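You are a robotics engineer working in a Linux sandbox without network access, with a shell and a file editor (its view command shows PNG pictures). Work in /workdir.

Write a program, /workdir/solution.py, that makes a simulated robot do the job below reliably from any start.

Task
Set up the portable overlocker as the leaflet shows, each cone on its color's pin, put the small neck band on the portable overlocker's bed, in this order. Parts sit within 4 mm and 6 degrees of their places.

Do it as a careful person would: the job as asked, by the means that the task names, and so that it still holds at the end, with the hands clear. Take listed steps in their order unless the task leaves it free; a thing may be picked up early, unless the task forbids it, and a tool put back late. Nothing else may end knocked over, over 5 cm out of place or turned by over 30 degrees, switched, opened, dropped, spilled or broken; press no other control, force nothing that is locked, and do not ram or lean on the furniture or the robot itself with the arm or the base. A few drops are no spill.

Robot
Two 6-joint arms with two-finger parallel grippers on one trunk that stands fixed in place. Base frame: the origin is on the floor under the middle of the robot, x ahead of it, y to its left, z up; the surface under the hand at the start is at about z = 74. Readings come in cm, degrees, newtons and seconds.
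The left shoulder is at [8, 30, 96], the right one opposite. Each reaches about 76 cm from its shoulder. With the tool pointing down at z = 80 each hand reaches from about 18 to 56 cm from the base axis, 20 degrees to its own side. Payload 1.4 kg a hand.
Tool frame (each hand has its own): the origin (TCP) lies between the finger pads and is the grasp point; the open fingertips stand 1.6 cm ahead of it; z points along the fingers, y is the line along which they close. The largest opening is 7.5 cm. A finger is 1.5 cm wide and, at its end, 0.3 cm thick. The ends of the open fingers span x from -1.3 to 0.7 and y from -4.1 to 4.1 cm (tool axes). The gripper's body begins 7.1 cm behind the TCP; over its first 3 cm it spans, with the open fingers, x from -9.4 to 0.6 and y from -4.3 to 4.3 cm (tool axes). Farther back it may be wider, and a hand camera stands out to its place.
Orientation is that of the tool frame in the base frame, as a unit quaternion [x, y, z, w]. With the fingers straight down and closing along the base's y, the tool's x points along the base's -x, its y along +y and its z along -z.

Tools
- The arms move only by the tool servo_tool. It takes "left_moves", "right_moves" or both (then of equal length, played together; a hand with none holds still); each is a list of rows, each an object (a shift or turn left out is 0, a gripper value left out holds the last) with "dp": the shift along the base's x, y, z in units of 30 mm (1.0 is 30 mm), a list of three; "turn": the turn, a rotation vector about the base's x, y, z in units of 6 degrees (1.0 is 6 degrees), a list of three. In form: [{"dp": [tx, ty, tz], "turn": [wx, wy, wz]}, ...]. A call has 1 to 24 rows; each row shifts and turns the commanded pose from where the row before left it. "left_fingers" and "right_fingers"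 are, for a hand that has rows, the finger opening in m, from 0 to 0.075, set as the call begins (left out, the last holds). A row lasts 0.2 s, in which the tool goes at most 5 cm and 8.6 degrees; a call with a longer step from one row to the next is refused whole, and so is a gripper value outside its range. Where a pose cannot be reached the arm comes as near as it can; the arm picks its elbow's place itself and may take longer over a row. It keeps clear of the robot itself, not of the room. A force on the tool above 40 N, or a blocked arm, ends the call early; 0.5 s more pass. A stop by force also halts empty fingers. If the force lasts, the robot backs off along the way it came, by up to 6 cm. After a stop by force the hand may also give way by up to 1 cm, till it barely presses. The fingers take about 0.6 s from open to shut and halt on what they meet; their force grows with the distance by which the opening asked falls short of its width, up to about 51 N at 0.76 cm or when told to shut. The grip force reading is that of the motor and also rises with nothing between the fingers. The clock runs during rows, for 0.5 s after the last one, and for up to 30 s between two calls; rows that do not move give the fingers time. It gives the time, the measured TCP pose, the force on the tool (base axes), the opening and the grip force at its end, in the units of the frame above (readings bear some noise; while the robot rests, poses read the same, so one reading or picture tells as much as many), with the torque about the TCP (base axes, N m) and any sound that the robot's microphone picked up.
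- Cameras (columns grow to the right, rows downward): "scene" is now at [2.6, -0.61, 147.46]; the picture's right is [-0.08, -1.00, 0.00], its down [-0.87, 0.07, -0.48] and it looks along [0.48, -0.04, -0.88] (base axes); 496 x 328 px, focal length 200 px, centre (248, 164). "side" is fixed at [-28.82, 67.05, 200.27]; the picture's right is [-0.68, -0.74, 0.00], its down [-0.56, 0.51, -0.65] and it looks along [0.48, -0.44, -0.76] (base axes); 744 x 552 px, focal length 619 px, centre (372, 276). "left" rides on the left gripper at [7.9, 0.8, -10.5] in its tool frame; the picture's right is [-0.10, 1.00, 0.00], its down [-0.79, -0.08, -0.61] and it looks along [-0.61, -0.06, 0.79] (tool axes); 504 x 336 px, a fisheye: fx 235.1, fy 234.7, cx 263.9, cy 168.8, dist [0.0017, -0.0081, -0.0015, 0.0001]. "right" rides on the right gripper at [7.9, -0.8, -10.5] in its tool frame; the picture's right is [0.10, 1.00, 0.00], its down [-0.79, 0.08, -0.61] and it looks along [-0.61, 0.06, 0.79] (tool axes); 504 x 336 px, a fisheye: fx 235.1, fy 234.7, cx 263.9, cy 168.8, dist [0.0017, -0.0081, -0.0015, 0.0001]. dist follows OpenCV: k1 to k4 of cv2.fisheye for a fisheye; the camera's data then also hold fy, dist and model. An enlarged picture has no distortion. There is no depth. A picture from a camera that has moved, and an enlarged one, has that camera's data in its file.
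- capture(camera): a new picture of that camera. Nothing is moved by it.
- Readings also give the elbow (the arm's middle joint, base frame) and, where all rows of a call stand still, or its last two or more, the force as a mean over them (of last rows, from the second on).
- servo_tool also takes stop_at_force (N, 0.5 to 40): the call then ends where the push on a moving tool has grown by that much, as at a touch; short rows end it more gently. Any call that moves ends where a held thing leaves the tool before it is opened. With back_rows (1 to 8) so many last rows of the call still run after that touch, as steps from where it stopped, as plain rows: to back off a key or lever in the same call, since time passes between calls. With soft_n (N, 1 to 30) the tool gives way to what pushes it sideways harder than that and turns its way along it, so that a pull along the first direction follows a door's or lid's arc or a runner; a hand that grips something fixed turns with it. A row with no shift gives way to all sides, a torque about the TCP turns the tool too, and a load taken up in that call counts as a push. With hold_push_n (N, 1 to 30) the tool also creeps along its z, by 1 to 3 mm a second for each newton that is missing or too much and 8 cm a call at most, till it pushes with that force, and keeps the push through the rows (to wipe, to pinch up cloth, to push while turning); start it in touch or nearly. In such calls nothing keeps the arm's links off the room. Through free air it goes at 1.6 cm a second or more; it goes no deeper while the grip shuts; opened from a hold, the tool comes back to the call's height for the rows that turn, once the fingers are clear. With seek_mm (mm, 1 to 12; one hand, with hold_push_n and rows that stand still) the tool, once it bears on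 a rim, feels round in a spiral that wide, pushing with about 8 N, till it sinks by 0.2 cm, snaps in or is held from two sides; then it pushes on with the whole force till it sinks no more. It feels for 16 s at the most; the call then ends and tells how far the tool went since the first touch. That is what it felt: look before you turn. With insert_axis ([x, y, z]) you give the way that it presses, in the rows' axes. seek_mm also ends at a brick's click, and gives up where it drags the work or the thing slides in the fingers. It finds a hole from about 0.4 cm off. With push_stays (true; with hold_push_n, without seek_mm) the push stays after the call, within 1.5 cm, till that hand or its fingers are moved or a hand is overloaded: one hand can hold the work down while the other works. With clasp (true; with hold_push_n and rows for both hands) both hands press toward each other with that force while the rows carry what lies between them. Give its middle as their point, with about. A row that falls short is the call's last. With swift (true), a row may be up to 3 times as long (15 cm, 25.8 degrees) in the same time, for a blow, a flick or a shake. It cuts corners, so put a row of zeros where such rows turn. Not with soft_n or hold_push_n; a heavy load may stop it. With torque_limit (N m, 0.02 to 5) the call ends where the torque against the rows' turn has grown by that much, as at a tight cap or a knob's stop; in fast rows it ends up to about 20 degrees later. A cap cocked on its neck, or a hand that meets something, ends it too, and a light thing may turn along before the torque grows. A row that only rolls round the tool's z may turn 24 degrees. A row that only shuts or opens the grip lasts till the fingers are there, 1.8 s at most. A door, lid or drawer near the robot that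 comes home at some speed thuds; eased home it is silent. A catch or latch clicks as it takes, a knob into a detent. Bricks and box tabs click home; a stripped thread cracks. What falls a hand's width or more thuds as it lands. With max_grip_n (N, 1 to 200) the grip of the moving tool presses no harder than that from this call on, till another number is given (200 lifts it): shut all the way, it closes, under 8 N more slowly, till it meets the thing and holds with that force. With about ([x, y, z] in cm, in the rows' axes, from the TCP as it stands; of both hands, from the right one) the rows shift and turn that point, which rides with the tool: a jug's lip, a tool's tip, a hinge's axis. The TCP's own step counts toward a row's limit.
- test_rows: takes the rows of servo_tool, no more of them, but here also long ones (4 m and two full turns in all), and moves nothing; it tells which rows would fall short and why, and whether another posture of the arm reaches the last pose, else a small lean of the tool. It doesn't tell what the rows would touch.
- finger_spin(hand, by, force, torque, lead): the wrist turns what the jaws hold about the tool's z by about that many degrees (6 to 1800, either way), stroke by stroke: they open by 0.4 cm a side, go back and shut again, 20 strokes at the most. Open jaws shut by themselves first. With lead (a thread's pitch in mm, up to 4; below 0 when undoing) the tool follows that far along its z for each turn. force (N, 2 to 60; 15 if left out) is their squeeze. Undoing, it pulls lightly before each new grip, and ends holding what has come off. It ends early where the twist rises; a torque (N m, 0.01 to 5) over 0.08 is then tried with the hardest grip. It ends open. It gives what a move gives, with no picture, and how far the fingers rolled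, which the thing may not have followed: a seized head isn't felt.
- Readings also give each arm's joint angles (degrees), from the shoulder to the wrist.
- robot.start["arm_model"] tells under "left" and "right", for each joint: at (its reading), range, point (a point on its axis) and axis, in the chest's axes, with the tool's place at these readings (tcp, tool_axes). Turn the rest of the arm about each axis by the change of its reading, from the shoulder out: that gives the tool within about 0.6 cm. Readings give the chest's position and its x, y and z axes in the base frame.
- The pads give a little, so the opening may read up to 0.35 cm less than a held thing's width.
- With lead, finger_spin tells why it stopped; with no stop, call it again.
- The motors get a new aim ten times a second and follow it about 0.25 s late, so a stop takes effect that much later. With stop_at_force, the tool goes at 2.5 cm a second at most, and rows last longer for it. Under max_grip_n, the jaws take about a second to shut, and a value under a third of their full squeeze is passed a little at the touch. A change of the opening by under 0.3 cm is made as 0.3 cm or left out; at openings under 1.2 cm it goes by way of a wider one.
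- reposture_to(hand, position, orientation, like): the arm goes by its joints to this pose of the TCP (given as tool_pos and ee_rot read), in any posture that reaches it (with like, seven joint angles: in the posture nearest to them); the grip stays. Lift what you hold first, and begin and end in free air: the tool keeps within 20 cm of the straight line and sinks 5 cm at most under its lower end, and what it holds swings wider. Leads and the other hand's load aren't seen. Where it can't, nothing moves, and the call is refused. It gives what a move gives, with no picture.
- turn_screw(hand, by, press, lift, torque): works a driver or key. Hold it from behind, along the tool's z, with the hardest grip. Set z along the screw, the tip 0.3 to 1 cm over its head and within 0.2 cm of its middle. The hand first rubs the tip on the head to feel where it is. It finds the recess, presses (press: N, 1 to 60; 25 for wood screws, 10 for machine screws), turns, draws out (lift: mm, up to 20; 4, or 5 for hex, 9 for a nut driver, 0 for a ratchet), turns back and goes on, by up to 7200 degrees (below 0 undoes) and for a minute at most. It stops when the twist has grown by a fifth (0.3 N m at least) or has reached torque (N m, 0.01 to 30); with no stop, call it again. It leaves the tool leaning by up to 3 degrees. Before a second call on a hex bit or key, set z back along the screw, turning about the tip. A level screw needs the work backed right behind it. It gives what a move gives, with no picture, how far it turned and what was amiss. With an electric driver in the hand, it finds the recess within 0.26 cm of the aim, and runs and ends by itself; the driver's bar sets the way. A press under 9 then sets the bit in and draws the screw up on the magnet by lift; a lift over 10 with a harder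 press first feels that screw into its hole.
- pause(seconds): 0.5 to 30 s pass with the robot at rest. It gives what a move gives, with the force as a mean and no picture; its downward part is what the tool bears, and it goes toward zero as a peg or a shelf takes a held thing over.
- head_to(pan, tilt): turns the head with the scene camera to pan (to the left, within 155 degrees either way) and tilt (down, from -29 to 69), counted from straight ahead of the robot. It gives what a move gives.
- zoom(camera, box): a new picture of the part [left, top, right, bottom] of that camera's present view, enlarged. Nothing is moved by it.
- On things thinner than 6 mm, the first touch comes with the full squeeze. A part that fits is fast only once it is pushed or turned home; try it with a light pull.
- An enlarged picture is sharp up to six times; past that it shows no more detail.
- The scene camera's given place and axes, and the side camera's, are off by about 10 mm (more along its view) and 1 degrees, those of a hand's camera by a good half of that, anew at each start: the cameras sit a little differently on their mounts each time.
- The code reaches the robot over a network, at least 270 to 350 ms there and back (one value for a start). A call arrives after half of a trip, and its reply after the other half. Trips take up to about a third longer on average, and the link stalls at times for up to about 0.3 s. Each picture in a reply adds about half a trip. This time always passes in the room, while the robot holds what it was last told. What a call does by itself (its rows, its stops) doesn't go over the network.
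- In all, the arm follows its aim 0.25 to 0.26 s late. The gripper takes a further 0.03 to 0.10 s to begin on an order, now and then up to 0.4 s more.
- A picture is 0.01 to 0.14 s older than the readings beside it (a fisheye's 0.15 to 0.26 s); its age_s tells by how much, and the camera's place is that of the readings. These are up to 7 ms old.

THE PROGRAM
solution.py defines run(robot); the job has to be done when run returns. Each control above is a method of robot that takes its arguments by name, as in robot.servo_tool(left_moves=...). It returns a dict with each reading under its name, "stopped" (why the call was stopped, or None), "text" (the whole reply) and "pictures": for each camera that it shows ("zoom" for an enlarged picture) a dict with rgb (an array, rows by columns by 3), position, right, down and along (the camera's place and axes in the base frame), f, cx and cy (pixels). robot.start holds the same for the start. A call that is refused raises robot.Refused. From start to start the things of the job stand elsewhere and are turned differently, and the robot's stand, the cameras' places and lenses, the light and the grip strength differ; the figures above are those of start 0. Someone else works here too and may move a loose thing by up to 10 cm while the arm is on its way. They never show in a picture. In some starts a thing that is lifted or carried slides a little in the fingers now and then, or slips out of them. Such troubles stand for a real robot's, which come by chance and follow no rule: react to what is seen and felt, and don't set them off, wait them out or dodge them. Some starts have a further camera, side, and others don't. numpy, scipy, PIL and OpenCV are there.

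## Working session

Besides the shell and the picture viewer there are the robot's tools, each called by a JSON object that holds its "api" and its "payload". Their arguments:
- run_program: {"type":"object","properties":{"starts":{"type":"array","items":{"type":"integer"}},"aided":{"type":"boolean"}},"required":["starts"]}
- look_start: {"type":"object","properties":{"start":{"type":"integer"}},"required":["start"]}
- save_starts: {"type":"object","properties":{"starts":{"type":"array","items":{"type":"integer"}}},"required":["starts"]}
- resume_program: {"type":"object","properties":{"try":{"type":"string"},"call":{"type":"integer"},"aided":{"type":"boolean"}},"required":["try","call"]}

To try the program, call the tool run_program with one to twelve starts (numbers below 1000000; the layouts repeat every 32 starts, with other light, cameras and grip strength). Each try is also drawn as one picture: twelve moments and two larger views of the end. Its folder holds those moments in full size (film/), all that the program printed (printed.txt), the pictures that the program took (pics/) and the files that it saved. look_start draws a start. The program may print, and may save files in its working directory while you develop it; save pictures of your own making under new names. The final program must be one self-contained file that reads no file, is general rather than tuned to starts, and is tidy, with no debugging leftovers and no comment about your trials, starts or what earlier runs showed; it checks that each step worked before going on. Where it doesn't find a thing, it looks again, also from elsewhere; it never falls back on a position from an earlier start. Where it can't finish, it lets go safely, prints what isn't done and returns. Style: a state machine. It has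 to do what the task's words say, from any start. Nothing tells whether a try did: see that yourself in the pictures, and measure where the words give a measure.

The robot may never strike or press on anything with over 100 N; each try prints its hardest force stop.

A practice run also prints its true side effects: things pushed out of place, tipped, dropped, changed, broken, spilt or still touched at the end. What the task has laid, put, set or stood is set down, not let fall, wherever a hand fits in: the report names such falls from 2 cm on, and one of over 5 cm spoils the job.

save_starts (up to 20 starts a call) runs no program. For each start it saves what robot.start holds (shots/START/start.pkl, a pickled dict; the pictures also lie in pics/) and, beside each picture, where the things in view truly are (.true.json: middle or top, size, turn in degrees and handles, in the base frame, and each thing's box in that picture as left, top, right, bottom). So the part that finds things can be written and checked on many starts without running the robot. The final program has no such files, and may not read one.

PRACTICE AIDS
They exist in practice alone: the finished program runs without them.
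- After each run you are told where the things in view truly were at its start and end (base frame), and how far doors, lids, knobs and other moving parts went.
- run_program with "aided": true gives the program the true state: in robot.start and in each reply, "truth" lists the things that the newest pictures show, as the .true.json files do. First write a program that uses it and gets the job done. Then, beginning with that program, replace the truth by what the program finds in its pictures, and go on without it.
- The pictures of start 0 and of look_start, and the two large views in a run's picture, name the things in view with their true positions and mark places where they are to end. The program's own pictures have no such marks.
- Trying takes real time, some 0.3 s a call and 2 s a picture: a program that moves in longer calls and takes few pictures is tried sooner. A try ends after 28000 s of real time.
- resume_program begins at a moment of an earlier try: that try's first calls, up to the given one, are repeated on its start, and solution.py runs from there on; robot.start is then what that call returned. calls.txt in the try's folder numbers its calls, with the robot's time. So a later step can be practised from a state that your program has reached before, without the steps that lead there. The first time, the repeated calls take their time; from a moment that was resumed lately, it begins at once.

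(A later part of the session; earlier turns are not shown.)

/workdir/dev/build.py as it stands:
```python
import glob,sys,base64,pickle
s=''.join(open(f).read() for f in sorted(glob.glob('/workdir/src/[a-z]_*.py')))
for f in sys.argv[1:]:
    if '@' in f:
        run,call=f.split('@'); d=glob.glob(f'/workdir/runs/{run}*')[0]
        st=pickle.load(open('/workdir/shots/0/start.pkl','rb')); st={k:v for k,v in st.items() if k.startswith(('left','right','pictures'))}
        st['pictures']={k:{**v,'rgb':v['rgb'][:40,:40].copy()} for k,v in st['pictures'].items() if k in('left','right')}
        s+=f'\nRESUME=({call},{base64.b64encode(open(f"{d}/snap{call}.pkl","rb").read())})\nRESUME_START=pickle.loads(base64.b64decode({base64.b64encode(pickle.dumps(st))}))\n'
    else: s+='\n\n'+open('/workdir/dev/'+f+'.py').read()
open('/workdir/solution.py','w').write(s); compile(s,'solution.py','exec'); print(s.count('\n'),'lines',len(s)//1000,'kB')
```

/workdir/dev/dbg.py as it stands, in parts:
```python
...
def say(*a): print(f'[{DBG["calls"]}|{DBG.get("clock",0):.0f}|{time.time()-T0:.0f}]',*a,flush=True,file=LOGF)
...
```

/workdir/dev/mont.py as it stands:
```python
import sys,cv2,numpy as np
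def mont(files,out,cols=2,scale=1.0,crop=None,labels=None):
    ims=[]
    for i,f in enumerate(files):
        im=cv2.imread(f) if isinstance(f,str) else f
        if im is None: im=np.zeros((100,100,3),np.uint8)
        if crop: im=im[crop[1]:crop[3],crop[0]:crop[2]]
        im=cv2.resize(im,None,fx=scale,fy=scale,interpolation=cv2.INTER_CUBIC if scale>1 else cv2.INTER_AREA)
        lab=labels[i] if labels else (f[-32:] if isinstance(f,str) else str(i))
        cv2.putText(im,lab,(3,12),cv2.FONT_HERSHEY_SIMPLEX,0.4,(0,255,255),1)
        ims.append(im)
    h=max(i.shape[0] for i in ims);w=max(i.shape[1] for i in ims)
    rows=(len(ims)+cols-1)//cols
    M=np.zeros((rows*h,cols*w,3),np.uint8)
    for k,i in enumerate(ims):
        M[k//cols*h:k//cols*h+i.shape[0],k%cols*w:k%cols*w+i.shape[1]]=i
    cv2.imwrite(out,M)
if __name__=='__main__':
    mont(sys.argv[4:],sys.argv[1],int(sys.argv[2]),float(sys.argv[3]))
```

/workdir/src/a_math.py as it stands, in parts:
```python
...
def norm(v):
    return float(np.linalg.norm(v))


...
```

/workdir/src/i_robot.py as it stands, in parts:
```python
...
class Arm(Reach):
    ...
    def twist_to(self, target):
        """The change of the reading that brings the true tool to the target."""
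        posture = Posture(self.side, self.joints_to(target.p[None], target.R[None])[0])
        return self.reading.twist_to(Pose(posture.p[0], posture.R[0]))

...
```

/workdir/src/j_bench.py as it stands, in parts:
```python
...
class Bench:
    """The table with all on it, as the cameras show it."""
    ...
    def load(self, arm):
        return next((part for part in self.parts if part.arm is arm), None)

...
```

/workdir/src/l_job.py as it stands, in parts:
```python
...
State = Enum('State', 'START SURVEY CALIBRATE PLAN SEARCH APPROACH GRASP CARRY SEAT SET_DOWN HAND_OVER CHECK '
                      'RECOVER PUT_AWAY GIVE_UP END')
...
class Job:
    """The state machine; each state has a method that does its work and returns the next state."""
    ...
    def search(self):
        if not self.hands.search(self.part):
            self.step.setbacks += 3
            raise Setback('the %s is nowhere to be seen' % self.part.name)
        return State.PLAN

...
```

```bash
cd /workdir && dev/lg 030_start10 survey mount | awk -F'[[|]' '$2>=125' | grep -v "learn.*q0.00" | cut -c1-128 | head -64
```

```text
[125|253|212] refit trim catcher q0.90 at [9.58 -29.42 4.27] t0.8 y0.6 d0.06/0.4 err [0.18 -0.05 -0.03] T 1 yaw 1.0
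[128|257|214] learn right q0.42 n63 [0.05 -0.06 -0.07 -0.06 -0.06 0.02]
[129|257|214] refit trim catcher q0.89 at [9.72 -29.75 3.61] t0.3 y0.2 d0.14/0.2 err [0.11 -0.04 -0.09] T 0 yaw 0.0
[134|267|219] lower F3 from [0.12 -0. 1.35] h -0.15 [0.23 -0.02] [-6. -1. 6.]
[137|271|222] learn right q0.41 n71 [0.03 -0.09 -0.06 -0.05 0. 0.03]
[138|271|223] refit trim catcher q0.91 at [9.9 -29.69 1.02] t0.2 y0.5 d0.04/0.7 err [0.2 0.01 -0.18] T 0 yaw 0.0
[146|277|232] == PLAN holder 0.6 left w3.3 [41.08 19.59 74.46] 0.2(t30 h-21) 0.3(t30 h-20) final 
[149|289|235] refit holder q0.98 at [-8.2 10.53 0.77] t0.6 y-0.0 d0.34/0.3 err [0.01 0.04 -0.03] T 0 yaw 90.0
[151|292|237] refit holder q0.95 at [-8.19 10.49 0.74] t0.5 y0.0 d0.05/0.2 err [0.01 0.01 -0.06] T 0 yaw 90.0
[153|298|239] grip 3.15 of 3.3
[155|300|241] refit holder q0.73 at [-8.28 10.5 3.64] t0.0 y0.0 d0.08/0.6 err [-0.08 0.1 -0.06] T 0 yaw 90.0
[157|306|245] learn left q0.96 n181 [0.64 -0.38 1.77 -0.78 -2.28 -0.68]
[157|306|245] refit holder q0.77 at [12.83 -0.51 14.94] t1.6 y-0.3 d0.48/0.4 err [0.28 -0.09 0.84] T 1 yaw 90.0
[162|311|249] learn left q0.88 n254 [-0.8 0.33 -1.61 0.81 2.22 0.23]
[162|311|249] refit holder q0.21 at [11.1 0.47 10.63] t3.0 y0.2 d0.00/0.0 err [0.79 -0.26 0.53] T 34 yaw 86.0
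[162|311|249] refit holder q0.70 at [11.42 0.36 10.32] t31.7 y3.5 d0.46/34.7 err [0.2 -0. -0.03] T 34 yaw 86.0
[164|317|253] learn left q0.89 n508 [-0.08 0.15 -0.27 0.2 -0.18 0.27]
[164|317|253] refit holder q0.87 at [0.59 4.81 8.21] t8.2 y0.4 d0.33/4.1 err [0.06 0. -0.01] T 9 yaw 89.0
[166|320|254] refit holder q0.84 at [-0.41 5.16 8.31] t6.8 y0.3 d0.14/0.6 err [0. 0.03 0.1 ] T 7 yaw 89.0
[167|321|255] lower F3 from [-13.05 5.33 4.67] h 4.67 [-13.05 5.33] [-4. 1. -2.]
[169|328|259] lower F6 from [-13.05 5.33 4.67] h 0.84 [-13.13 5.31] [2. -0. 8.]
[170|330|260] lower F11 from [-13.13 5.31 0.84] h 0.76 [-13.11 5.33] [0. 0. 12.]
[173|334|263] learn left q0.88 n499 [0.35 -0.07 -0. 0.02 -0.21 0.14]
[174|334|263] refit holder q0.26 at [-0.84 5.2 3.49] t8.2 y0.3 d0.78/2.4 err [-0.93 -0.56 2.88] T 91 yaw -180.0
[177|337|266] refit holder q0.26 at [-0.55 5.24 3.1 ] t11.0 y0.5 d0.49/2.8 err [-0.71 -0.47 2.47] T 91 yaw -180.0
[180|340|268] refit holder q0.37 at [-0.28 5.49 1.23] t17.1 y1.2 d1.91/6.1 err [-0.57 -0.09 0.55] T 91 yaw -180.0
[180|340|268] !! SETBACK the holder does not sit in its place
[180|340|268] == RECOVER holder
[188|346|274] == PLAN holder 4.2 left w3.3 [48.89 14.54 75.23] 3.4(t32 h31) 0.3(t30 h-20) final 
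[191|357|278] refit holder q0.38 at [-0.1 4.99 1.1 ] t24.3 y2.7 d0.55/7.4 err [-0.57 -0.51 0.35] T 91 yaw -180.0
[191|357|293] !! SETBACK no way to bring the holder to its place
[191|357|293] == RECOVER holder
[199|370|303] == PLAN holder 0.9 left w3.3 [36.21 36.95 74.34] 0.2(t30 h10) 0.3(t30 h-20) final 
[202|382|307] refit holder q0.94 at [-12.67 28.23 -0.05] t0.5 y-0.0 d0.51/0.6 err [0.04 0.14 -0.05] T 0 yaw 87.0
[204|385|309] refit holder q0.92 at [-12.67 28.23 -0.09] t0.2 y-0.0 d0.04/0.4 err [0.03 0.13 -0.09] T 0 yaw 87.0
[206|391|311] grip 3.17 of 3.3
[208|392|313] refit holder q0.80 at [-12.82 28.36 2.84] t0.2 y0.0 d0.02/0.0 err [-0.01 0.06 -0.06] T 0 yaw 87.0
[211|400|318] learn left q0.96 n192 [0.83 -0.44 1.94 -0.9 -2.69 -0.36]
[211|400|318] refit holder q0.74 at [12.88 -0.35 14.78] t2.0 y-29.6 d0.30/0.3 err [0.33 -0.12 0.78] T 2 yaw 57.0
[216|406|322] learn left q0.86 n242 [-1.01 0.48 -1.8 0.9 2.62 0.22]
[216|406|322] refit holder q0.26 at [10.76 0.62 10.18] t2.4 y-29.3 d0.27/1.1 err [0.53 -0.2 0.08] T 31 yaw 56.0
[216|406|322] refit holder q0.66 at [11.14 0.49 10.24] t28.0 y-30.1 d0.41/30.4 err [0.11 0. -0.06] T 31 yaw 56.0
[218|412|327] refit holder q0.94 at [0.98 4.68 8.58] t10.8 y-29.4 d0.34/8.4 err [-0.02 0. 0.05] T 12 yaw 54.0
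[220|414|329] refit holder q0.84 at [-0.32 5.24 8.49] t8.8 y-29.2 d0.07/1.3 err [-0.06 0.03 0.07] T 9 yaw 54.0
[221|416|330] lower F3 from [-14.1 5.81 4.58] h 4.58 [-14.1 5.81] [-6. 2. -1.]
[223|423|333] lower F6 from [-14.1 5.81 4.58] h 1.11 [-14.23 5.88] [3. 0. 8.]
[225|427|336] lower F11 from [-14.23 5.88 1.11] h 0.97 [-14.22 5.83] [1. 0. 12.]
[228|431|339] learn left q0.90 n432 [0.4 -0.02 0.02 0.03 -0.2 0.14]
[229|431|340] refit holder q0.20 at [-2.02 5.83 4.47] t5.6 y-29.3 d0.00/0.0 err [-2.08 -0.01 3.86] T 91 yaw -180.0
[232|435|343] refit holder q0.24 at [-2.02 5.83 4.47] t5.6 y-29.3 d0.00/0.0 err [-2.08 -0.01 3.86] T 91 yaw -180.0
[235|438|345] refit holder q0.29 at [-0.46 5.2 3.17] t6.9 y-29.3 d2.13/3.2 err [-0.49 -0.54 2.56] T 91 yaw -180.0
[235|438|345] !! SETBACK the holder does not sit in its place
[235|438|345] == RECOVER holder
[243|444|354] == PLAN holder 2.2 left w3.3 [48.72 14.25 77.17] 1.2(t28 h49) 0.3(t30 h-20) final 
[246|456|357] refit holder q0.27 at [0.26 4.03 2.86] t5.9 y-29.3 d1.41/4.2 err [0.19 -1.83 2.25] T 91 yaw -180.0
[246|456|357] !! SETBACK the holder is not where it was
[246|456|357] == RECOVER holder
[254|462|380] == PLAN holder 1.5 left w3.3 [34.04 19.55 74.5 ] 0.2(t30 h-20) 0.3(t30 h-20) final 
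[257|479|384] refit holder q0.97 at [-15.16 10.55 0.75] t0.4 y0.0 d0.26/0.6 err [0.03 0.07 -0.05] T 0 yaw 90.0
[261|484|387] refit holder q0.94 at [-15.18 10.55 0.77] t0.3 y0.0 d0.03/0.2 err [0.01 0.06 -0.03] T 0 yaw 90.0
[263|490|389] grip 3.15 of 3.3
[265|491|391] refit holder q0.78 at [-15.29 10.56 3.61] t0.3 y-0.1 d0.05/0.1 err [0.01 0.06 0.01] T 0 yaw 90.0
[268|500|396] learn left q0.95 n191 [0.59 -0.44 1.59 -0.71 -2.25 -0.4 ]
[268|500|396] refit holder q0.80 at [12.82 -0.49 14.61] t1.7 y-0.5 d0.33/0.1 err [0.27 -0.18 0.81] T 1 yaw 90.0
```

```bash
cd /workdir && sed -n 153,162p runs/030_start10/calls.txt; ls runs/030_start10/pics | grep -E "^15[5-9]|^16[0-2]"; python -c "
import json,glob
for f in sorted(glob.glob('runs/030_start10/pics/1[56]*left.json')): d=json.load(open(f)); print(f[-14:],{k:d[k] for k in d if k in('age_s','position','along','clock')})
"; grep -c "" /dev/null; for r in runs/030_*; do grep -E "learn (left|right) q" $r/log.txt | awk -F'[[|]' '$2>60' | python3 -c "
import sys,re
o=[]
for l in sys.stdin:
    m=re.search(r'n\d+ \[(.*)\]',l)
    if m:
        v=[float(x) for x in m.group(1).split()]
        if sum(x*x for x in v[:3])>.5: o.append(l.split('|')[0][1:]+':'+l.split()[3]+str([round(x,1) for x in v[:3]]).replace(' ',''))
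print('$r'[9:],' '.join(o))"; done
```

```text
153 298.2 s servo_tool
154 299.9 s servo_tool
155 300.3 s capture
156 305.8 s servo_tool
157 306.1 s capture
158 307.7 s servo_tool
159 309.0 s servo_tool
160 310.2 s servo_tool
161 311.4 s servo_tool
162 311.7 s capture
155_right.json
155_right.png
156_zoom.json
156_zoom.png
0
start1 
start10 157:q0.96[0.6,-0.4,1.8] 162:q0.88[-0.8,0.3,-1.6] 211:q0.96[0.8,-0.4,1.9] 216:q0.86[-1.0,0.5,-1.8] 268:q0.95[0.6,-0.4,1.6] 273:q0.90[-0.7,0.4,-1.4] 275:q0.83[0.9,-0.2,1.3] 277:q0.79[-1.0,0.4,-1.3]
start11 
start13 
start2 
start3 
start4 
start5 300:q0.96[0.4,0.3,0.8] 304:q0.97[-0.4,-0.4,-0.8]
start6 
start7 
start8 
start9 
```

```bash
cd /workdir && ls runs/030_start10/o015[5-9]* runs/030_start10/o016[0-2]* runs/030_start5/o0300*; python dev/mont.py /tmp/m.jpg 2 0.6 runs/030_start10/o0157_holder0.jpg runs/030_start10/o0162_holder0.jpg; grep -E "^\[(29[0-9]|30[0-4])\|" runs/030_start5/log.txt | cut -c1-140 | grep -E "PLAN|learn|refit"
```

```text
runs/030_start10/o0155_holder0.jpg
runs/030_start10/o0157_holder0.jpg
runs/030_start10/o0162_holder0.jpg
runs/030_start5/o0300_cone0.jpg
[292|507|379] refit blue cone q0.81 at [-0.4   9.85  0.83] t0.6 y-0.0 d0.02/0.1 err [-0.06 -0.02  0.08] true tilt 0 yaw 91.0
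[296|514|383] refit blue cone q0.68 at [-0.38  9.71  3.82] t0.4 y-0.0 d0.09/0.6 err [-0.05 -0.06  0.17] true tilt 0 yaw 91.0
[298|520|387] learn right q0.93 n117 [-0.29 -0.14 -0.14 -0.09  0.25  0.02]
[298|520|387] refit blue cone q0.67 at [12.05 -0.15 12.46] t0.9 y-19.4 d0.23/0.4 err [-0.07  0.   -0.09] true tilt 0 yaw 71.0
[300|522|389] learn right q0.96 n81 [ 0.38  0.3   0.8   0.84 -1.05 -0.24]
[300|522|389] refit blue cone q0.63 at [12.75  0.24 13.06] t0.9 y-19.5 d0.19/0.4 err [0.37 0.29 0.51] true tilt 1 yaw 71.0
[304|526|392] learn right q0.97 n130 [-0.36 -0.39 -0.76 -0.6   1.14  0.11]
[304|526|392] refit blue cone q0.65 at [11.56 -0.47 11.36] t1.4 y-19.8 d0.18/0.1 err [-0.02 -0.01  0.01] true tilt 1 yaw 71.0
```

View /tmp/m.jpg

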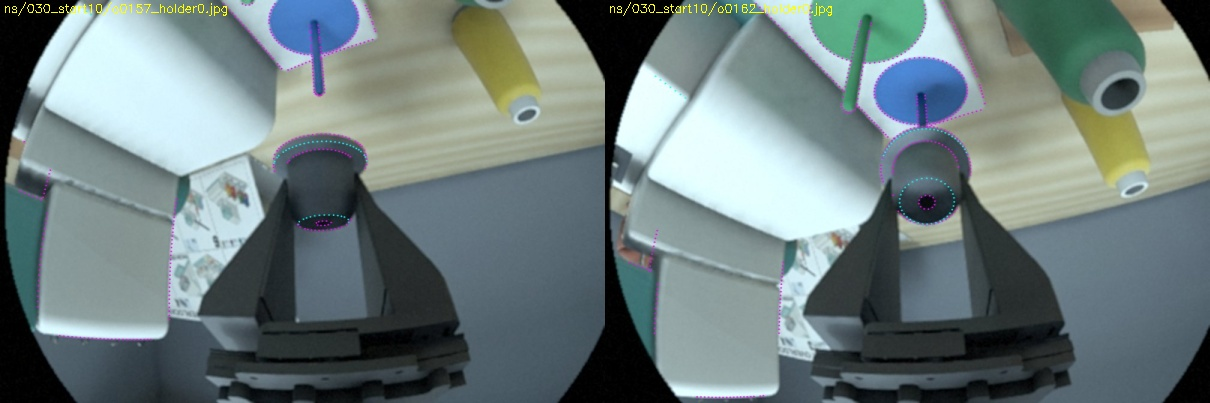

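```bash
cd /workdir && cat > dev/x13.py <<'E'
_hl=Bench.hand_look
def hl(self,arm):
    r0=arm.reading; j0=DBG['last'].get(arm.name+'_joint angles'); b=arm.tool; p=_hl(self,arm); d=b.twist_to(arm.tool)
    say('HL moved',r0.twist_to(arm.reading),'J',j0,DBG['last'].get(arm.name+'_joint angles'),'mine',arm.joints,'F',arm.force,'age',DBG['last']['pictures'][arm.name].get('age_s'))
    if norm(d[:3])>.6:
        for k in range(2):
            b=arm.tool; r0=arm.reading; p=_hl(self,arm); say('again',b.twist_to(arm.tool),'reading',r0.twist_to(arm.reading))
    return p
Bench.hand_look=hl
Job.check=lambda self:State.END
E
python dev/build.py dbg x13 030_start10@146
```

```text
2557 lines 10802 kB
```

{"api": "resume_program", "payload": {"try": "030_start10", "call": 146, "aided": true}}

```text
start 10: the program ran to its end; ended at 331 s after 28 calls; force stops 0; side effects: none; picture: runs/031_start10/film.png
truly, at the start (base frame, cm): cone holder middle [32.5, 27.8, 76.5], turned 90.0 degrees; thread cone middle [66.7, 22.1, 79.6], turned 160.0 degrees; cone holder middle [32.5, 19.2, 76.5], turned 90.0 degrees; thread cone middle [47.5, 28.0, 80.4], turned 90.0 degrees; cone holder middle [35.0, 36.8, 75.7], turned 87.0 degrees; thread cone middle [55.0, 18.3, 80.4], turned -24.0 degrees; cone holder middle [39.5, 19.2, 76.5], turned 90.0 degrees; thread cone middle [46.9, 20.1, 80.4], turned 179.0 degrees; thread tree middle [55.5, -46.8, 89.0], turned 1.0 degrees; bed extension middle [55.2, -31.8, 78.4], turned -89.0 degrees; trim catcher middle [55.4, -40.0, 76.8], turned 1.0 degrees; small neck band middle [36.5, -34.3, 74.2], its own corners [[33.0, -42.2, 74.1], [39.6, -42.3, 74.1], [39.9, -42.2, 74.2], [33.3, -42.2, 74.3]], 55% lying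 open; portable overlocker's bed top [36.7, -8.3, 83.5], turned 0.0 degrees; cone board middle [45.0, 23.5, 75.1], turned -90.0 degrees; grey cardigan middle [59.5, 45.9, 76.8], its own corners (two of the hem, then the upper outer ends) [[60.3, 53.3, 74.3], [66.5, 38.0, 74.3], [59.4, 40.4, 74.5], [53.8, 46.1, 74.2]], the middle of its top edge [65.3, 48.6, 74.2], 16% lying open; orange shorts middle [57.5, -59.5, 78.2], its own corners (two of the hem, then the upper outer ends) [[52.7, -56.7, 74.1], [56.1, -65.1, 74.1], [61.3, -61.9, 74.4], [61.2, -57.0, 74.1]], the middle of its top edge [64.9, -57.5, 74.2], 19% lying open
truly, at the end (base frame, cm): cone holder middle [32.5, 27.9, 76.5], turned 90.0 degrees; thread cone middle [66.7, 22.1, 79.6], turned 160.0 degrees; cone holder middle [32.5, 19.3, 76.5], turned 90.0 degrees; thread cone middle [47.5, 28.0, 80.4], turned 90.0 degrees; cone holder middle [35.0, 36.8, 75.7], turned 87.0 degrees; thread cone middle [55.0, 18.3, 80.4], turned -24.0 degrees; cone holder middle [60.0, 8.7, 79.2], turned 90.0 degrees; thread cone middle [46.9, 20.2, 80.4], turned 179.0 degrees; thread tree middle [55.9, -46.7, 89.0], turned 0.0 degrees; bed extension middle [34.5, -8.2, 79.8], turned 0.0 degrees; trim catcher middle [57.4, -21.0, 77.2], turned 0.0 degrees; small neck band middle [36.5, -34.3, 74.2], its own corners [[33.0, -42.2, 74.1], [39.6, -42.3, 74.1], [39.9, -42.2, 74.2], [33.3, -42.2, 74.3]], 55% lying open; portable overlocker's bed top [36.7, -8.3, 83.5], turned 0.0 degrees; portable overlocker middle [48.5, -5.5, 86.7], turned 0.0 degrees; cone board middle [45.0, 23.6, 75.1], turned -90.0 degrees; grey cardigan middle [59.5, 45.9, 76.8], its own corners (two of the hem, then the upper outer ends) [[60.3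, 53.3, 74.3], [66.5, 38.0, 74.3], [59.4, 40.4, 74.5], [53.8, 46.1, 74.2]], the middle of its top edge [65.3, 48.6, 74.2], 16% lying open
not done: cone holder, cone holder, cone holder, cone holder, blue cone, green cone, red cone, yellow cone, thread tree, neck band
real 124s, cpu 3s, 174 calls
```

```bash
cd /workdir && tail -22 runs/031_start10/log.txt | sed 's/  */ /g' | cut -c1-260
```

```text
[146|0|99] == PLAN cone holder 0.6 left w3.3 [41.08 19.59 74.46] 0.2(t30 h-21) 0.3(t30 h-20) final 
[146|0|99] == APPROACH cone holder
[149|288|102] HL moved [0. 0. 0. 0. 0. 0.] J [16.2, 6.6, 0.0, 137.3, 9.1, 89.1, -4.0] None mine [-16.25 6.67 137.24 9.13 0.97 4.01] F [ 0. -0.2 2.1] age 0.236
[149|288|102] refit cone holder q0.97 at [-8.19 10.52 0.77] t0.5 y0.0 d0.33/0.5 err [ 0.01 0.04 -0.03] true tilt 0 yaw 90.0
[149|288|102] == GRASP cone holder
[152|292|104] HL moved [0. 0. 0. 0. 0. 0.] J [17.5, 16.2, 0.0, 136.0, 0.1, 89.3, -3.5] None mine [-17.59 16.2 135.98 0.11 0.67 3.5 ] F [-2.1 0.5 0.1] age 0.213
[152|292|104] refit cone holder q0.98 at [-8.18 10.48 0.75] t0.5 y0.0 d0.04/0.0 err [ 0.01 -0. -0.05] true tilt 0 yaw 90.0
[154|298|106] grip 3.15 of 3.3
[156|300|108] HL moved [0. 0. 0. 0. 0. 0.] J [17.1, 17.7, 0.0, 132.1, 2.2, 89.1, -3.4] None mine [-17.11 17.77 132.01 2.39 0.88 3.44] F [-0.9 0. -2.9] age 0.238
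[156|300|108] refit cone holder q0.76 at [-8.15 10.71 3.62] t0.2 y0.0 d0.04/0.5 err [-0.04 0.01 -0.08] true tilt 0 yaw 90.0
[156|300|108] == CARRY cone holder
[158|305|111] learn left q0.94 n200 [ 0.3 -0.28 0.94 -0.29 -1.24 -0.63]
[158|305|111] HL moved [0. 0. 0. 0. 0. 0.] J [21.6, 61.4, 0.0, 32.4, 57.6, 91.5, 0.7] None mine [-21.59 61.8 31.59 58.11 -1.5 -0.65] F [-0.5 0.3 1.7] age 0.224
[159|305|112] learn left q0.94 n255 [-0.52 0.23 -0.92 0.62 1.42 -0.06]
[159|305|112] again [-0.52 0.23 -0.92 0.62 1.42 -0.06] reading [0. 0. 0. 0. 0. 0.]
[160|305|113] again [-0.01 0. -0. -0. 0.01 0.01] reading [0. 0. 0. 0. 0. 0.]
[160|305|113] refit cone holder q0.81 at [11.84 0.11 13.33] t0.6 y-0.4 d0.34/0.6 err [-0.04 -0. 0.13] true tilt 0 yaw 90.0
[160|305|113] == SEAT cone holder
[165|312|116] HL moved [0. 0. 0. 0. 0. 0.] J [21.6, 61.2, 0.0, 35.3, 54.3, 91.5, 0.7] None mine [-21.61 61.04 35.67 54.07 -1.55 -0.72] F [ 5. -1.9 0.8] age 0.234
[165|312|116] refit cone holder q0.76 at [12.3 -0.06 12.51] t0.1 y-0.3 d0.28/0.0 err [-0.01 -0.06 0.11] true tilt 1 yaw 90.0
[170|320|120] lower F3 from [-0.03 0.03 7.59] h 4.41 [-0.06 0.03] [-0. 0. 1.]
[172|327|123] lower F6 from [-0.06 0.03 4.41] h -0.22 [-0.02 0.05] [-3. 0. 9.]
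```

```bash
cd /workdir && ls runs/031_start10/pics | grep json | tail -9; python -c "
import json,glob
for f in sorted(glob.glob('runs/031_start10/pics/*left.json'))[-6:]: d=json.load(open(f)); print(f[-14:],{k:d[k] for k in d if k in('age_s','position','along','clock')})
"; sed -n 155,162p runs/031_start10/calls.txt
```

```text
176_zoom.json
180_left.json
183_left.json
187_left.json
190_left.json
191_left.json
192_left.json
197_left.json
/183_left.json {'position': [27.02, 24.97, 84.76], 'along': [0.8285, -0.3716, -0.4191], 'age_s': 0.213}
/187_left.json {'position': [28.49, 24.63, 85.23], 'along': [0.8328, -0.3677, -0.4138], 'age_s': 0.238}
/190_left.json {'position': [48.79, 14.03, 95.17], 'along': [0.8394, -0.3641, -0.4037], 'age_s': 0.224}
/191_left.json {'position': [48.73, 14.02, 94.99], 'along': [0.837, -0.3632, -0.4094], 'age_s': 0.237}
/192_left.json {'position': [48.74, 14.02, 94.99], 'along': [0.837, -0.3632, -0.4094], 'age_s': 0.224}
/197_left.json {'position': [49.05, 13.9, 94.06], 'along': [0.8424, -0.3659, -0.3956], 'age_s': 0.234}
155 299.6 s servo_tool
156 299.9 s capture
157 305.4 s servo_tool
158 305.7 s capture
159 306.4 s capture
160 307.1 s capture
161 308.4 s servo_tool
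162 309.5 s servo_tool
```

```bash
cd /workdir && f(){ echo "### $1"; grep -B$3 "$2" runs/030_start$1/log.txt | grep -v -e "== [AGCR]" -e "q0.00 n" -e survey -e '^--' | sed 's/true tilt/T/; s/cone holder/holder/; s/  */ /g; s/\[ /[/g' | cut -c1-140; }; f 3 "out of reach" 5; f 11 "SETBACK" 6; f 5 "SETBACK the [ht]" 6;  f 8 "does not sit" 9
```

```text
### 3
[182|348|276] refit holder q0.93 at [-8.23 10.49 0.77] t0.5 y-0.0 d0.03/0.2 err [-0.03 0.01 -0.03] T 0 yaw 90.0
[184|354|279] grip 3.18 of 3.3
[186|356|281] refit holder q0.81 at [-8.25 10.53 3.57] t0.7 y-0.0 d0.08/0.5 err [-0.04 0.05 -0.03] T 1 yaw 92.0
[186|356|281] !! SETBACK out of reach of the left arm
[194|362|290] == PLAN holder 0.9 left w3.3 [30.83 30.67 130.95] None 0.9(t31 h-20) final 
[194|362|290] !! SETBACK out of reach of the left arm
### 11
[259|452|345] refit holder q0.93 at [-15.22 10.49 0.72] t0.1 y5.0 d0.37/0.1 err [-0.02 -0.01 -0.08] T 0 yaw 90.0
[261|455|347] refit holder q0.88 at [-15.26 10.51 0.79] t0.3 y5.0 d0.08/0.3 err [-0.06 0.01 -0.01] T 0 yaw 90.0
[263|460|349] grip 3.21 of 3.3
[264|462|350] STOPPED stopped in row 4 (left hand): the held thing left the tool; the commanded pose is now the measured one
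[265|464|350] !! SETBACK the holder did not come up
[446|749|589] == PLAN thread tree 3.1 right w1.4 [58.27 -45.71 74.87] 0.2(t50 h10) 0.2(t50 h30) via [27. -8. 82.8] 30/0 air 
[449|773|596] refit thread tree q0.95 at [11.39 -54.67 0.36] t0.8 y10.8 d0.51/0.4 err [0.02 -0.08 -0.44] T 1 yaw 12.0
[451|776|598] refit thread tree q0.30 at [11.43 -54.86 0.49] t1.8 y12.2 d0.23/1.7 err [0.02 -0.01 -0.32] T 1 yaw 12.0
[451|776|598] !! SETBACK the thread tree is not where it was
[460|782|620] == PLAN thread tree 3.4 right w1.4 [58.25 -45.73 74.86] 0.2(t50 h10) 0.2(t50 h30) via [27. -8. 82.8] 30/0 air 
[463|806|626] refit thread tree q0.96 at [11.78 -54.6 0.64] t1.4 y10.6 d0.55/1.5 err [0.15 -0.06 -0.16] T 1 yaw 12.0
[466|811|628] refit thread tree q0.35 at [11.87 -54.73 0.87] t2.1 y12.2 d0.27/1.8 err [0.16 -0.01 0.06] T 1 yaw 12.0
[466|811|628] !! SETBACK the thread tree is not where it was
### 5
[197|346|270] == PLAN holder 0.4 right w3.3 [22.11 8.65 74.45] 0.2(t10 h69) 0.3(t10 h20) final 
[201|360|275] refit holder q0.88 at [-15.33 9.88 0.72] t0.1 y0.0 d0.30/0.2 err [-0.04 0.08 -0.08] T 0 yaw 91.0
[203|362|276] refit holder q0.82 at [-15.31 9.81 0.79] t0.4 y0.0 d0.10/0.3 err [-0.02 0.02 -0.01] T 0 yaw 91.0
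[206|366|278] !! SETBACK the hand met something at the holder
[425|741|541] refit thread tree q0.74 at [7.96 -53.74 0.11] t0.4 y1.0 d1.16/1.1 err [-0.43 0.6 -0.69] T 1 yaw 0.0
[428|746|544] refit thread tree q0.26 at [7.87 -54.04 0.11] t0.9 y0.5 d0.32/0.9 err [-0.44 0.48 -0.69] T 1 yaw 0.0
[428|746|544] !! SETBACK the thread tree is not where it was
[440|773|580] refit thread tree q0.73 at [8.24 -53.59 0.24] t0.6 y1.1 d1.11/1.2 err [-0.19 0.7 -0.56] T 1 yaw 0.0
[442|777|582] refit thread tree q0.24 at [8.24 -53.59 0.24] t0.6 y1.1 d0.00/0.0 err [-0.19 0.7 -0.56] T 1 yaw 0.0
[442|777|582] !! SETBACK the thread tree is not where it was
### 8
[434|779|516] refit neck band q0.98 at [-11.32 -42.38 -0.05] t0.9 y88.6 d0.08/0.2 err [-0.12 0.62 -0.14] T None yaw None
[438|794|525] grip 0.43 of 0.7
[442|802|540] == SEAT neck band
[448|818|565] lower F3 from [0.04 -0.08 2.01] h 0.04 [0.13 -0.45] [-1. -0. 5.]
[452|822|572] refit neck band q0.27 at [-9.63 -16.86 9.61] t1.5 y97.3 d0.92/7.6 err [-0.53 0.04 -0.28] T None yaw None
[455|826|575] refit neck band q0.50 at [-9.21 -16.73 9.51] t3.6 y101.0 d0.45/5.8 err [-0.1 0.16 -0.38] T None yaw None
[458|829|578] refit neck band q0.76 at [-9.07 -16.72 9.44] t3.5 y102.3 d0.15/1.4 err [0.03 0.18 -0.45] T None yaw None
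[458|829|578] !! SETBACK the neck band does not sit in its place
```

```bash
cd /workdir && python dev/mont.py /tmp/m.jpg 2 0.6 runs/030_start11/o0449_tree0.jpg runs/030_start11/o0451_tree0.jpg runs/030_start5/o0425_tree0.jpg runs/030_start5/o0428_tree0.jpg; python -c "
import json
for t in json.load(open('shots/0/pics/000_scene.true.json')):
    if 'bed' in t['name'] or 'band' in t['name']: print(t)"
```

```text
Traceback (most recent call last):
  File "<string>", line 4, in <module>
    if 'bed' in t['name'] or 'band' in t['name']: print(t)
                ~^^^^^^^^
TypeError: string indices must be integers, not 'str'
```

View /tmp/m.jpg

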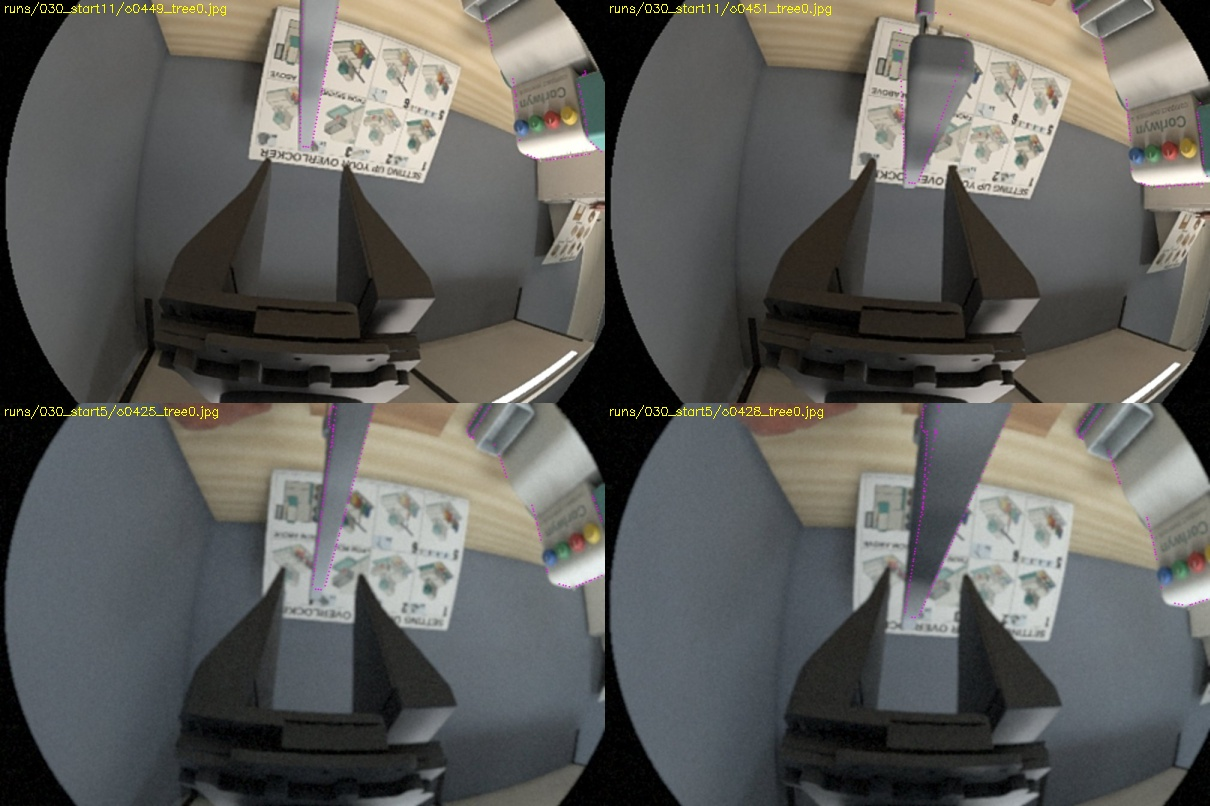

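```bash
cd /workdir && cat dev/lib.py dev/feas2.py | cut -c1-240; python -c "
import json
d=json.load(open('shots/0/pics/000_scene.true.json')); d=d if isinstance(d,list) else [v for v in d.values() if isinstance(v,list)][0]
for t in d:
    if 'bed' in t['name'] or 'band' in t['name']: print(t)"
```

```text
import glob,os
import resource; resource.setrlimit(resource.RLIMIT_AS,(3000<<20,3000<<20)); os.environ["OPENBLAS_NUM_THREADS"]="1"
for f in sorted(glob.glob('/workdir/src/[a-z]_*.py')): exec(compile(open(f).read(),f,'exec'))
import pickle,sys,time,json
sys.path.insert(0,'/workdir/dev')
from mont import mont
np.set_printoptions(suppress=True,precision=2,linewidth=170)
def draw(pic,bodies,scale=1,others=(),gamma=1,shade=True):
    im=(255*(pic.rgb[...,::-1]/255.)**gamma).astype(np.uint8)
    if shade: im[pic.free==0,1]=np.minimum(im[pic.free==0,1],235)+20
    im=cv2.resize(im,None,fx=scale,fy=scale,interpolation=cv2.INTER_CUBIC)
    for b in bodies:
        e=Edges(pic,b,[o for o in bodies if o is not b]+list(others),b.pose.p)
        for u,w in zip(e.pixels,e.crease):
            cv2.circle(im,tuple(np.round(((u+.5)*scale-.5)*8).astype(int)),7,(255,255,0) if w else (255,0,255),-1,cv2.LINE_AA,3)
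    return im
def load(f): return pickle.load(open(f,'rb'))
def first(d): return list(d['pictures'].values())[0]
def toolpose(d,h): return Pose(d[h+'_tool_pos'],Rotation.from_quat(d[h+'_ee_rot']).as_matrix())
exec(open('/workdir/dev/feas.py').read().split("if __name__")[0])
arms=[Reach(1),Reach(-1)]
def air_stops(kind):
    return [upright((x,y,z),yaw)@Pose(-kind.middle) for x in (27,34) for y in (-20,-8,4,16) for z in (97,) for yaw in ([0] if kind.round else range(0,180,30))]
def d(arm,s):
    if s is None: return '-'
    z=s.tool.R[:,2]; return f'{s.cost:.1f}(t{angle_between(z,-Z):.0f} h{heading(z):.0f})'
for a in sys.argv[1:]:
    st=int(a.rstrip('f')); M,parts,fixed=world(st,a.endswith('f')); print('---',a,M.p)
    off=M.p-[42.7,13.7,74] if st!=12 else np.array([-5,5,0])
    jobs=[('bed extension',upright((-13.15,-17,2.2+1.4),90),2.5),('trim catcher',Pose((9.6,-29.55,.9)),2.2)]
    jobs+=[('cone holder',Pose((x,0,3.5)),8.3) for x in PINS.values()]+[('thread cone',Pose((x,0,3.9)),8.3) for x in PINS.values()]+[('thread tree',Pose((0,0,3.5)),4.5)]
    done=set()
    for n,g,rise in jobs:
        t0=time.time(); C=[i for i,p in enumerate(parts) if p[0]==n and i not in done]
        i=min(C,key=lambda i:parts[i][1].p[0]); k=KINDS[n]
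        obs=fixed+[KINDS[p[0]].body.at(p[1]) for j,p in enumerate(parts) if j!=i]
        if n.split()[1] in os.environ.get('ONLY',n):
            spots=[off+p for p in ([(34,-50,74),(28,-50,74)] if parts[i][1].p[1]<0 else [(34,51,74),(28,53,74)])]
            T=[] if 'tree' in n else [Pose(s+r.p-(R@k.middle)*[1,1,0],R) for s in spots for r in k.rests for R in k.turnings(r,30)]
            c=Planner(arms,k,parts[i][1],M@g,rise,obs).plan(T,air_stops(k))
            if c is None: print(n,'NONE')
            elif c.cost>3.3 or not c.final: print(f'{n[-7:]:8}',f"{c.cost:.1f} {'RL'[c.arm.side>0]} w{c.grasp.width}",d(c.arm,c.pick),d(c.arm,c.place),'' if c.final else f'via {c.target.p.round()} yaw{c.target.yaw:.0f} tilt{c.target.tilt:.0
        parts[i][1]=M@g; done.add(i)
{'name': 'bed extension', 'centre': [51.0, -26.2, 78.4], 'size': [5.5, 19.2, 7.3], 'yaw': -86.0, 'tilt': 0, 'foot_top_z': [74.8, 82.1], 'box': [288, 117, 317, 165]}
{'name': 'small neck band', 'centre': [31.5, -29.3, 74.2], 'corners': [[28.3, -20.7, 74.1], [28.0, -37.2, 74.1], [34.9, -37.2, 74.2], [34.9, -20.7, 74.1]], 'top_z': 74.3, 'own_corners': [[28.0, -37.2, 74.1], [34.6, -37.3, 74.1], [34.9, -37.2, 74.2], [28.3, -37.2, 74.3]], 'lies_open': 0.55, 'box': [294, 177, 339, 196]}
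{'name': "portable overlocker's bed", 'top': [31.7, -3.3, 83.5], 'size': [11.2, 20.0], 'yaw': 0.0}
```

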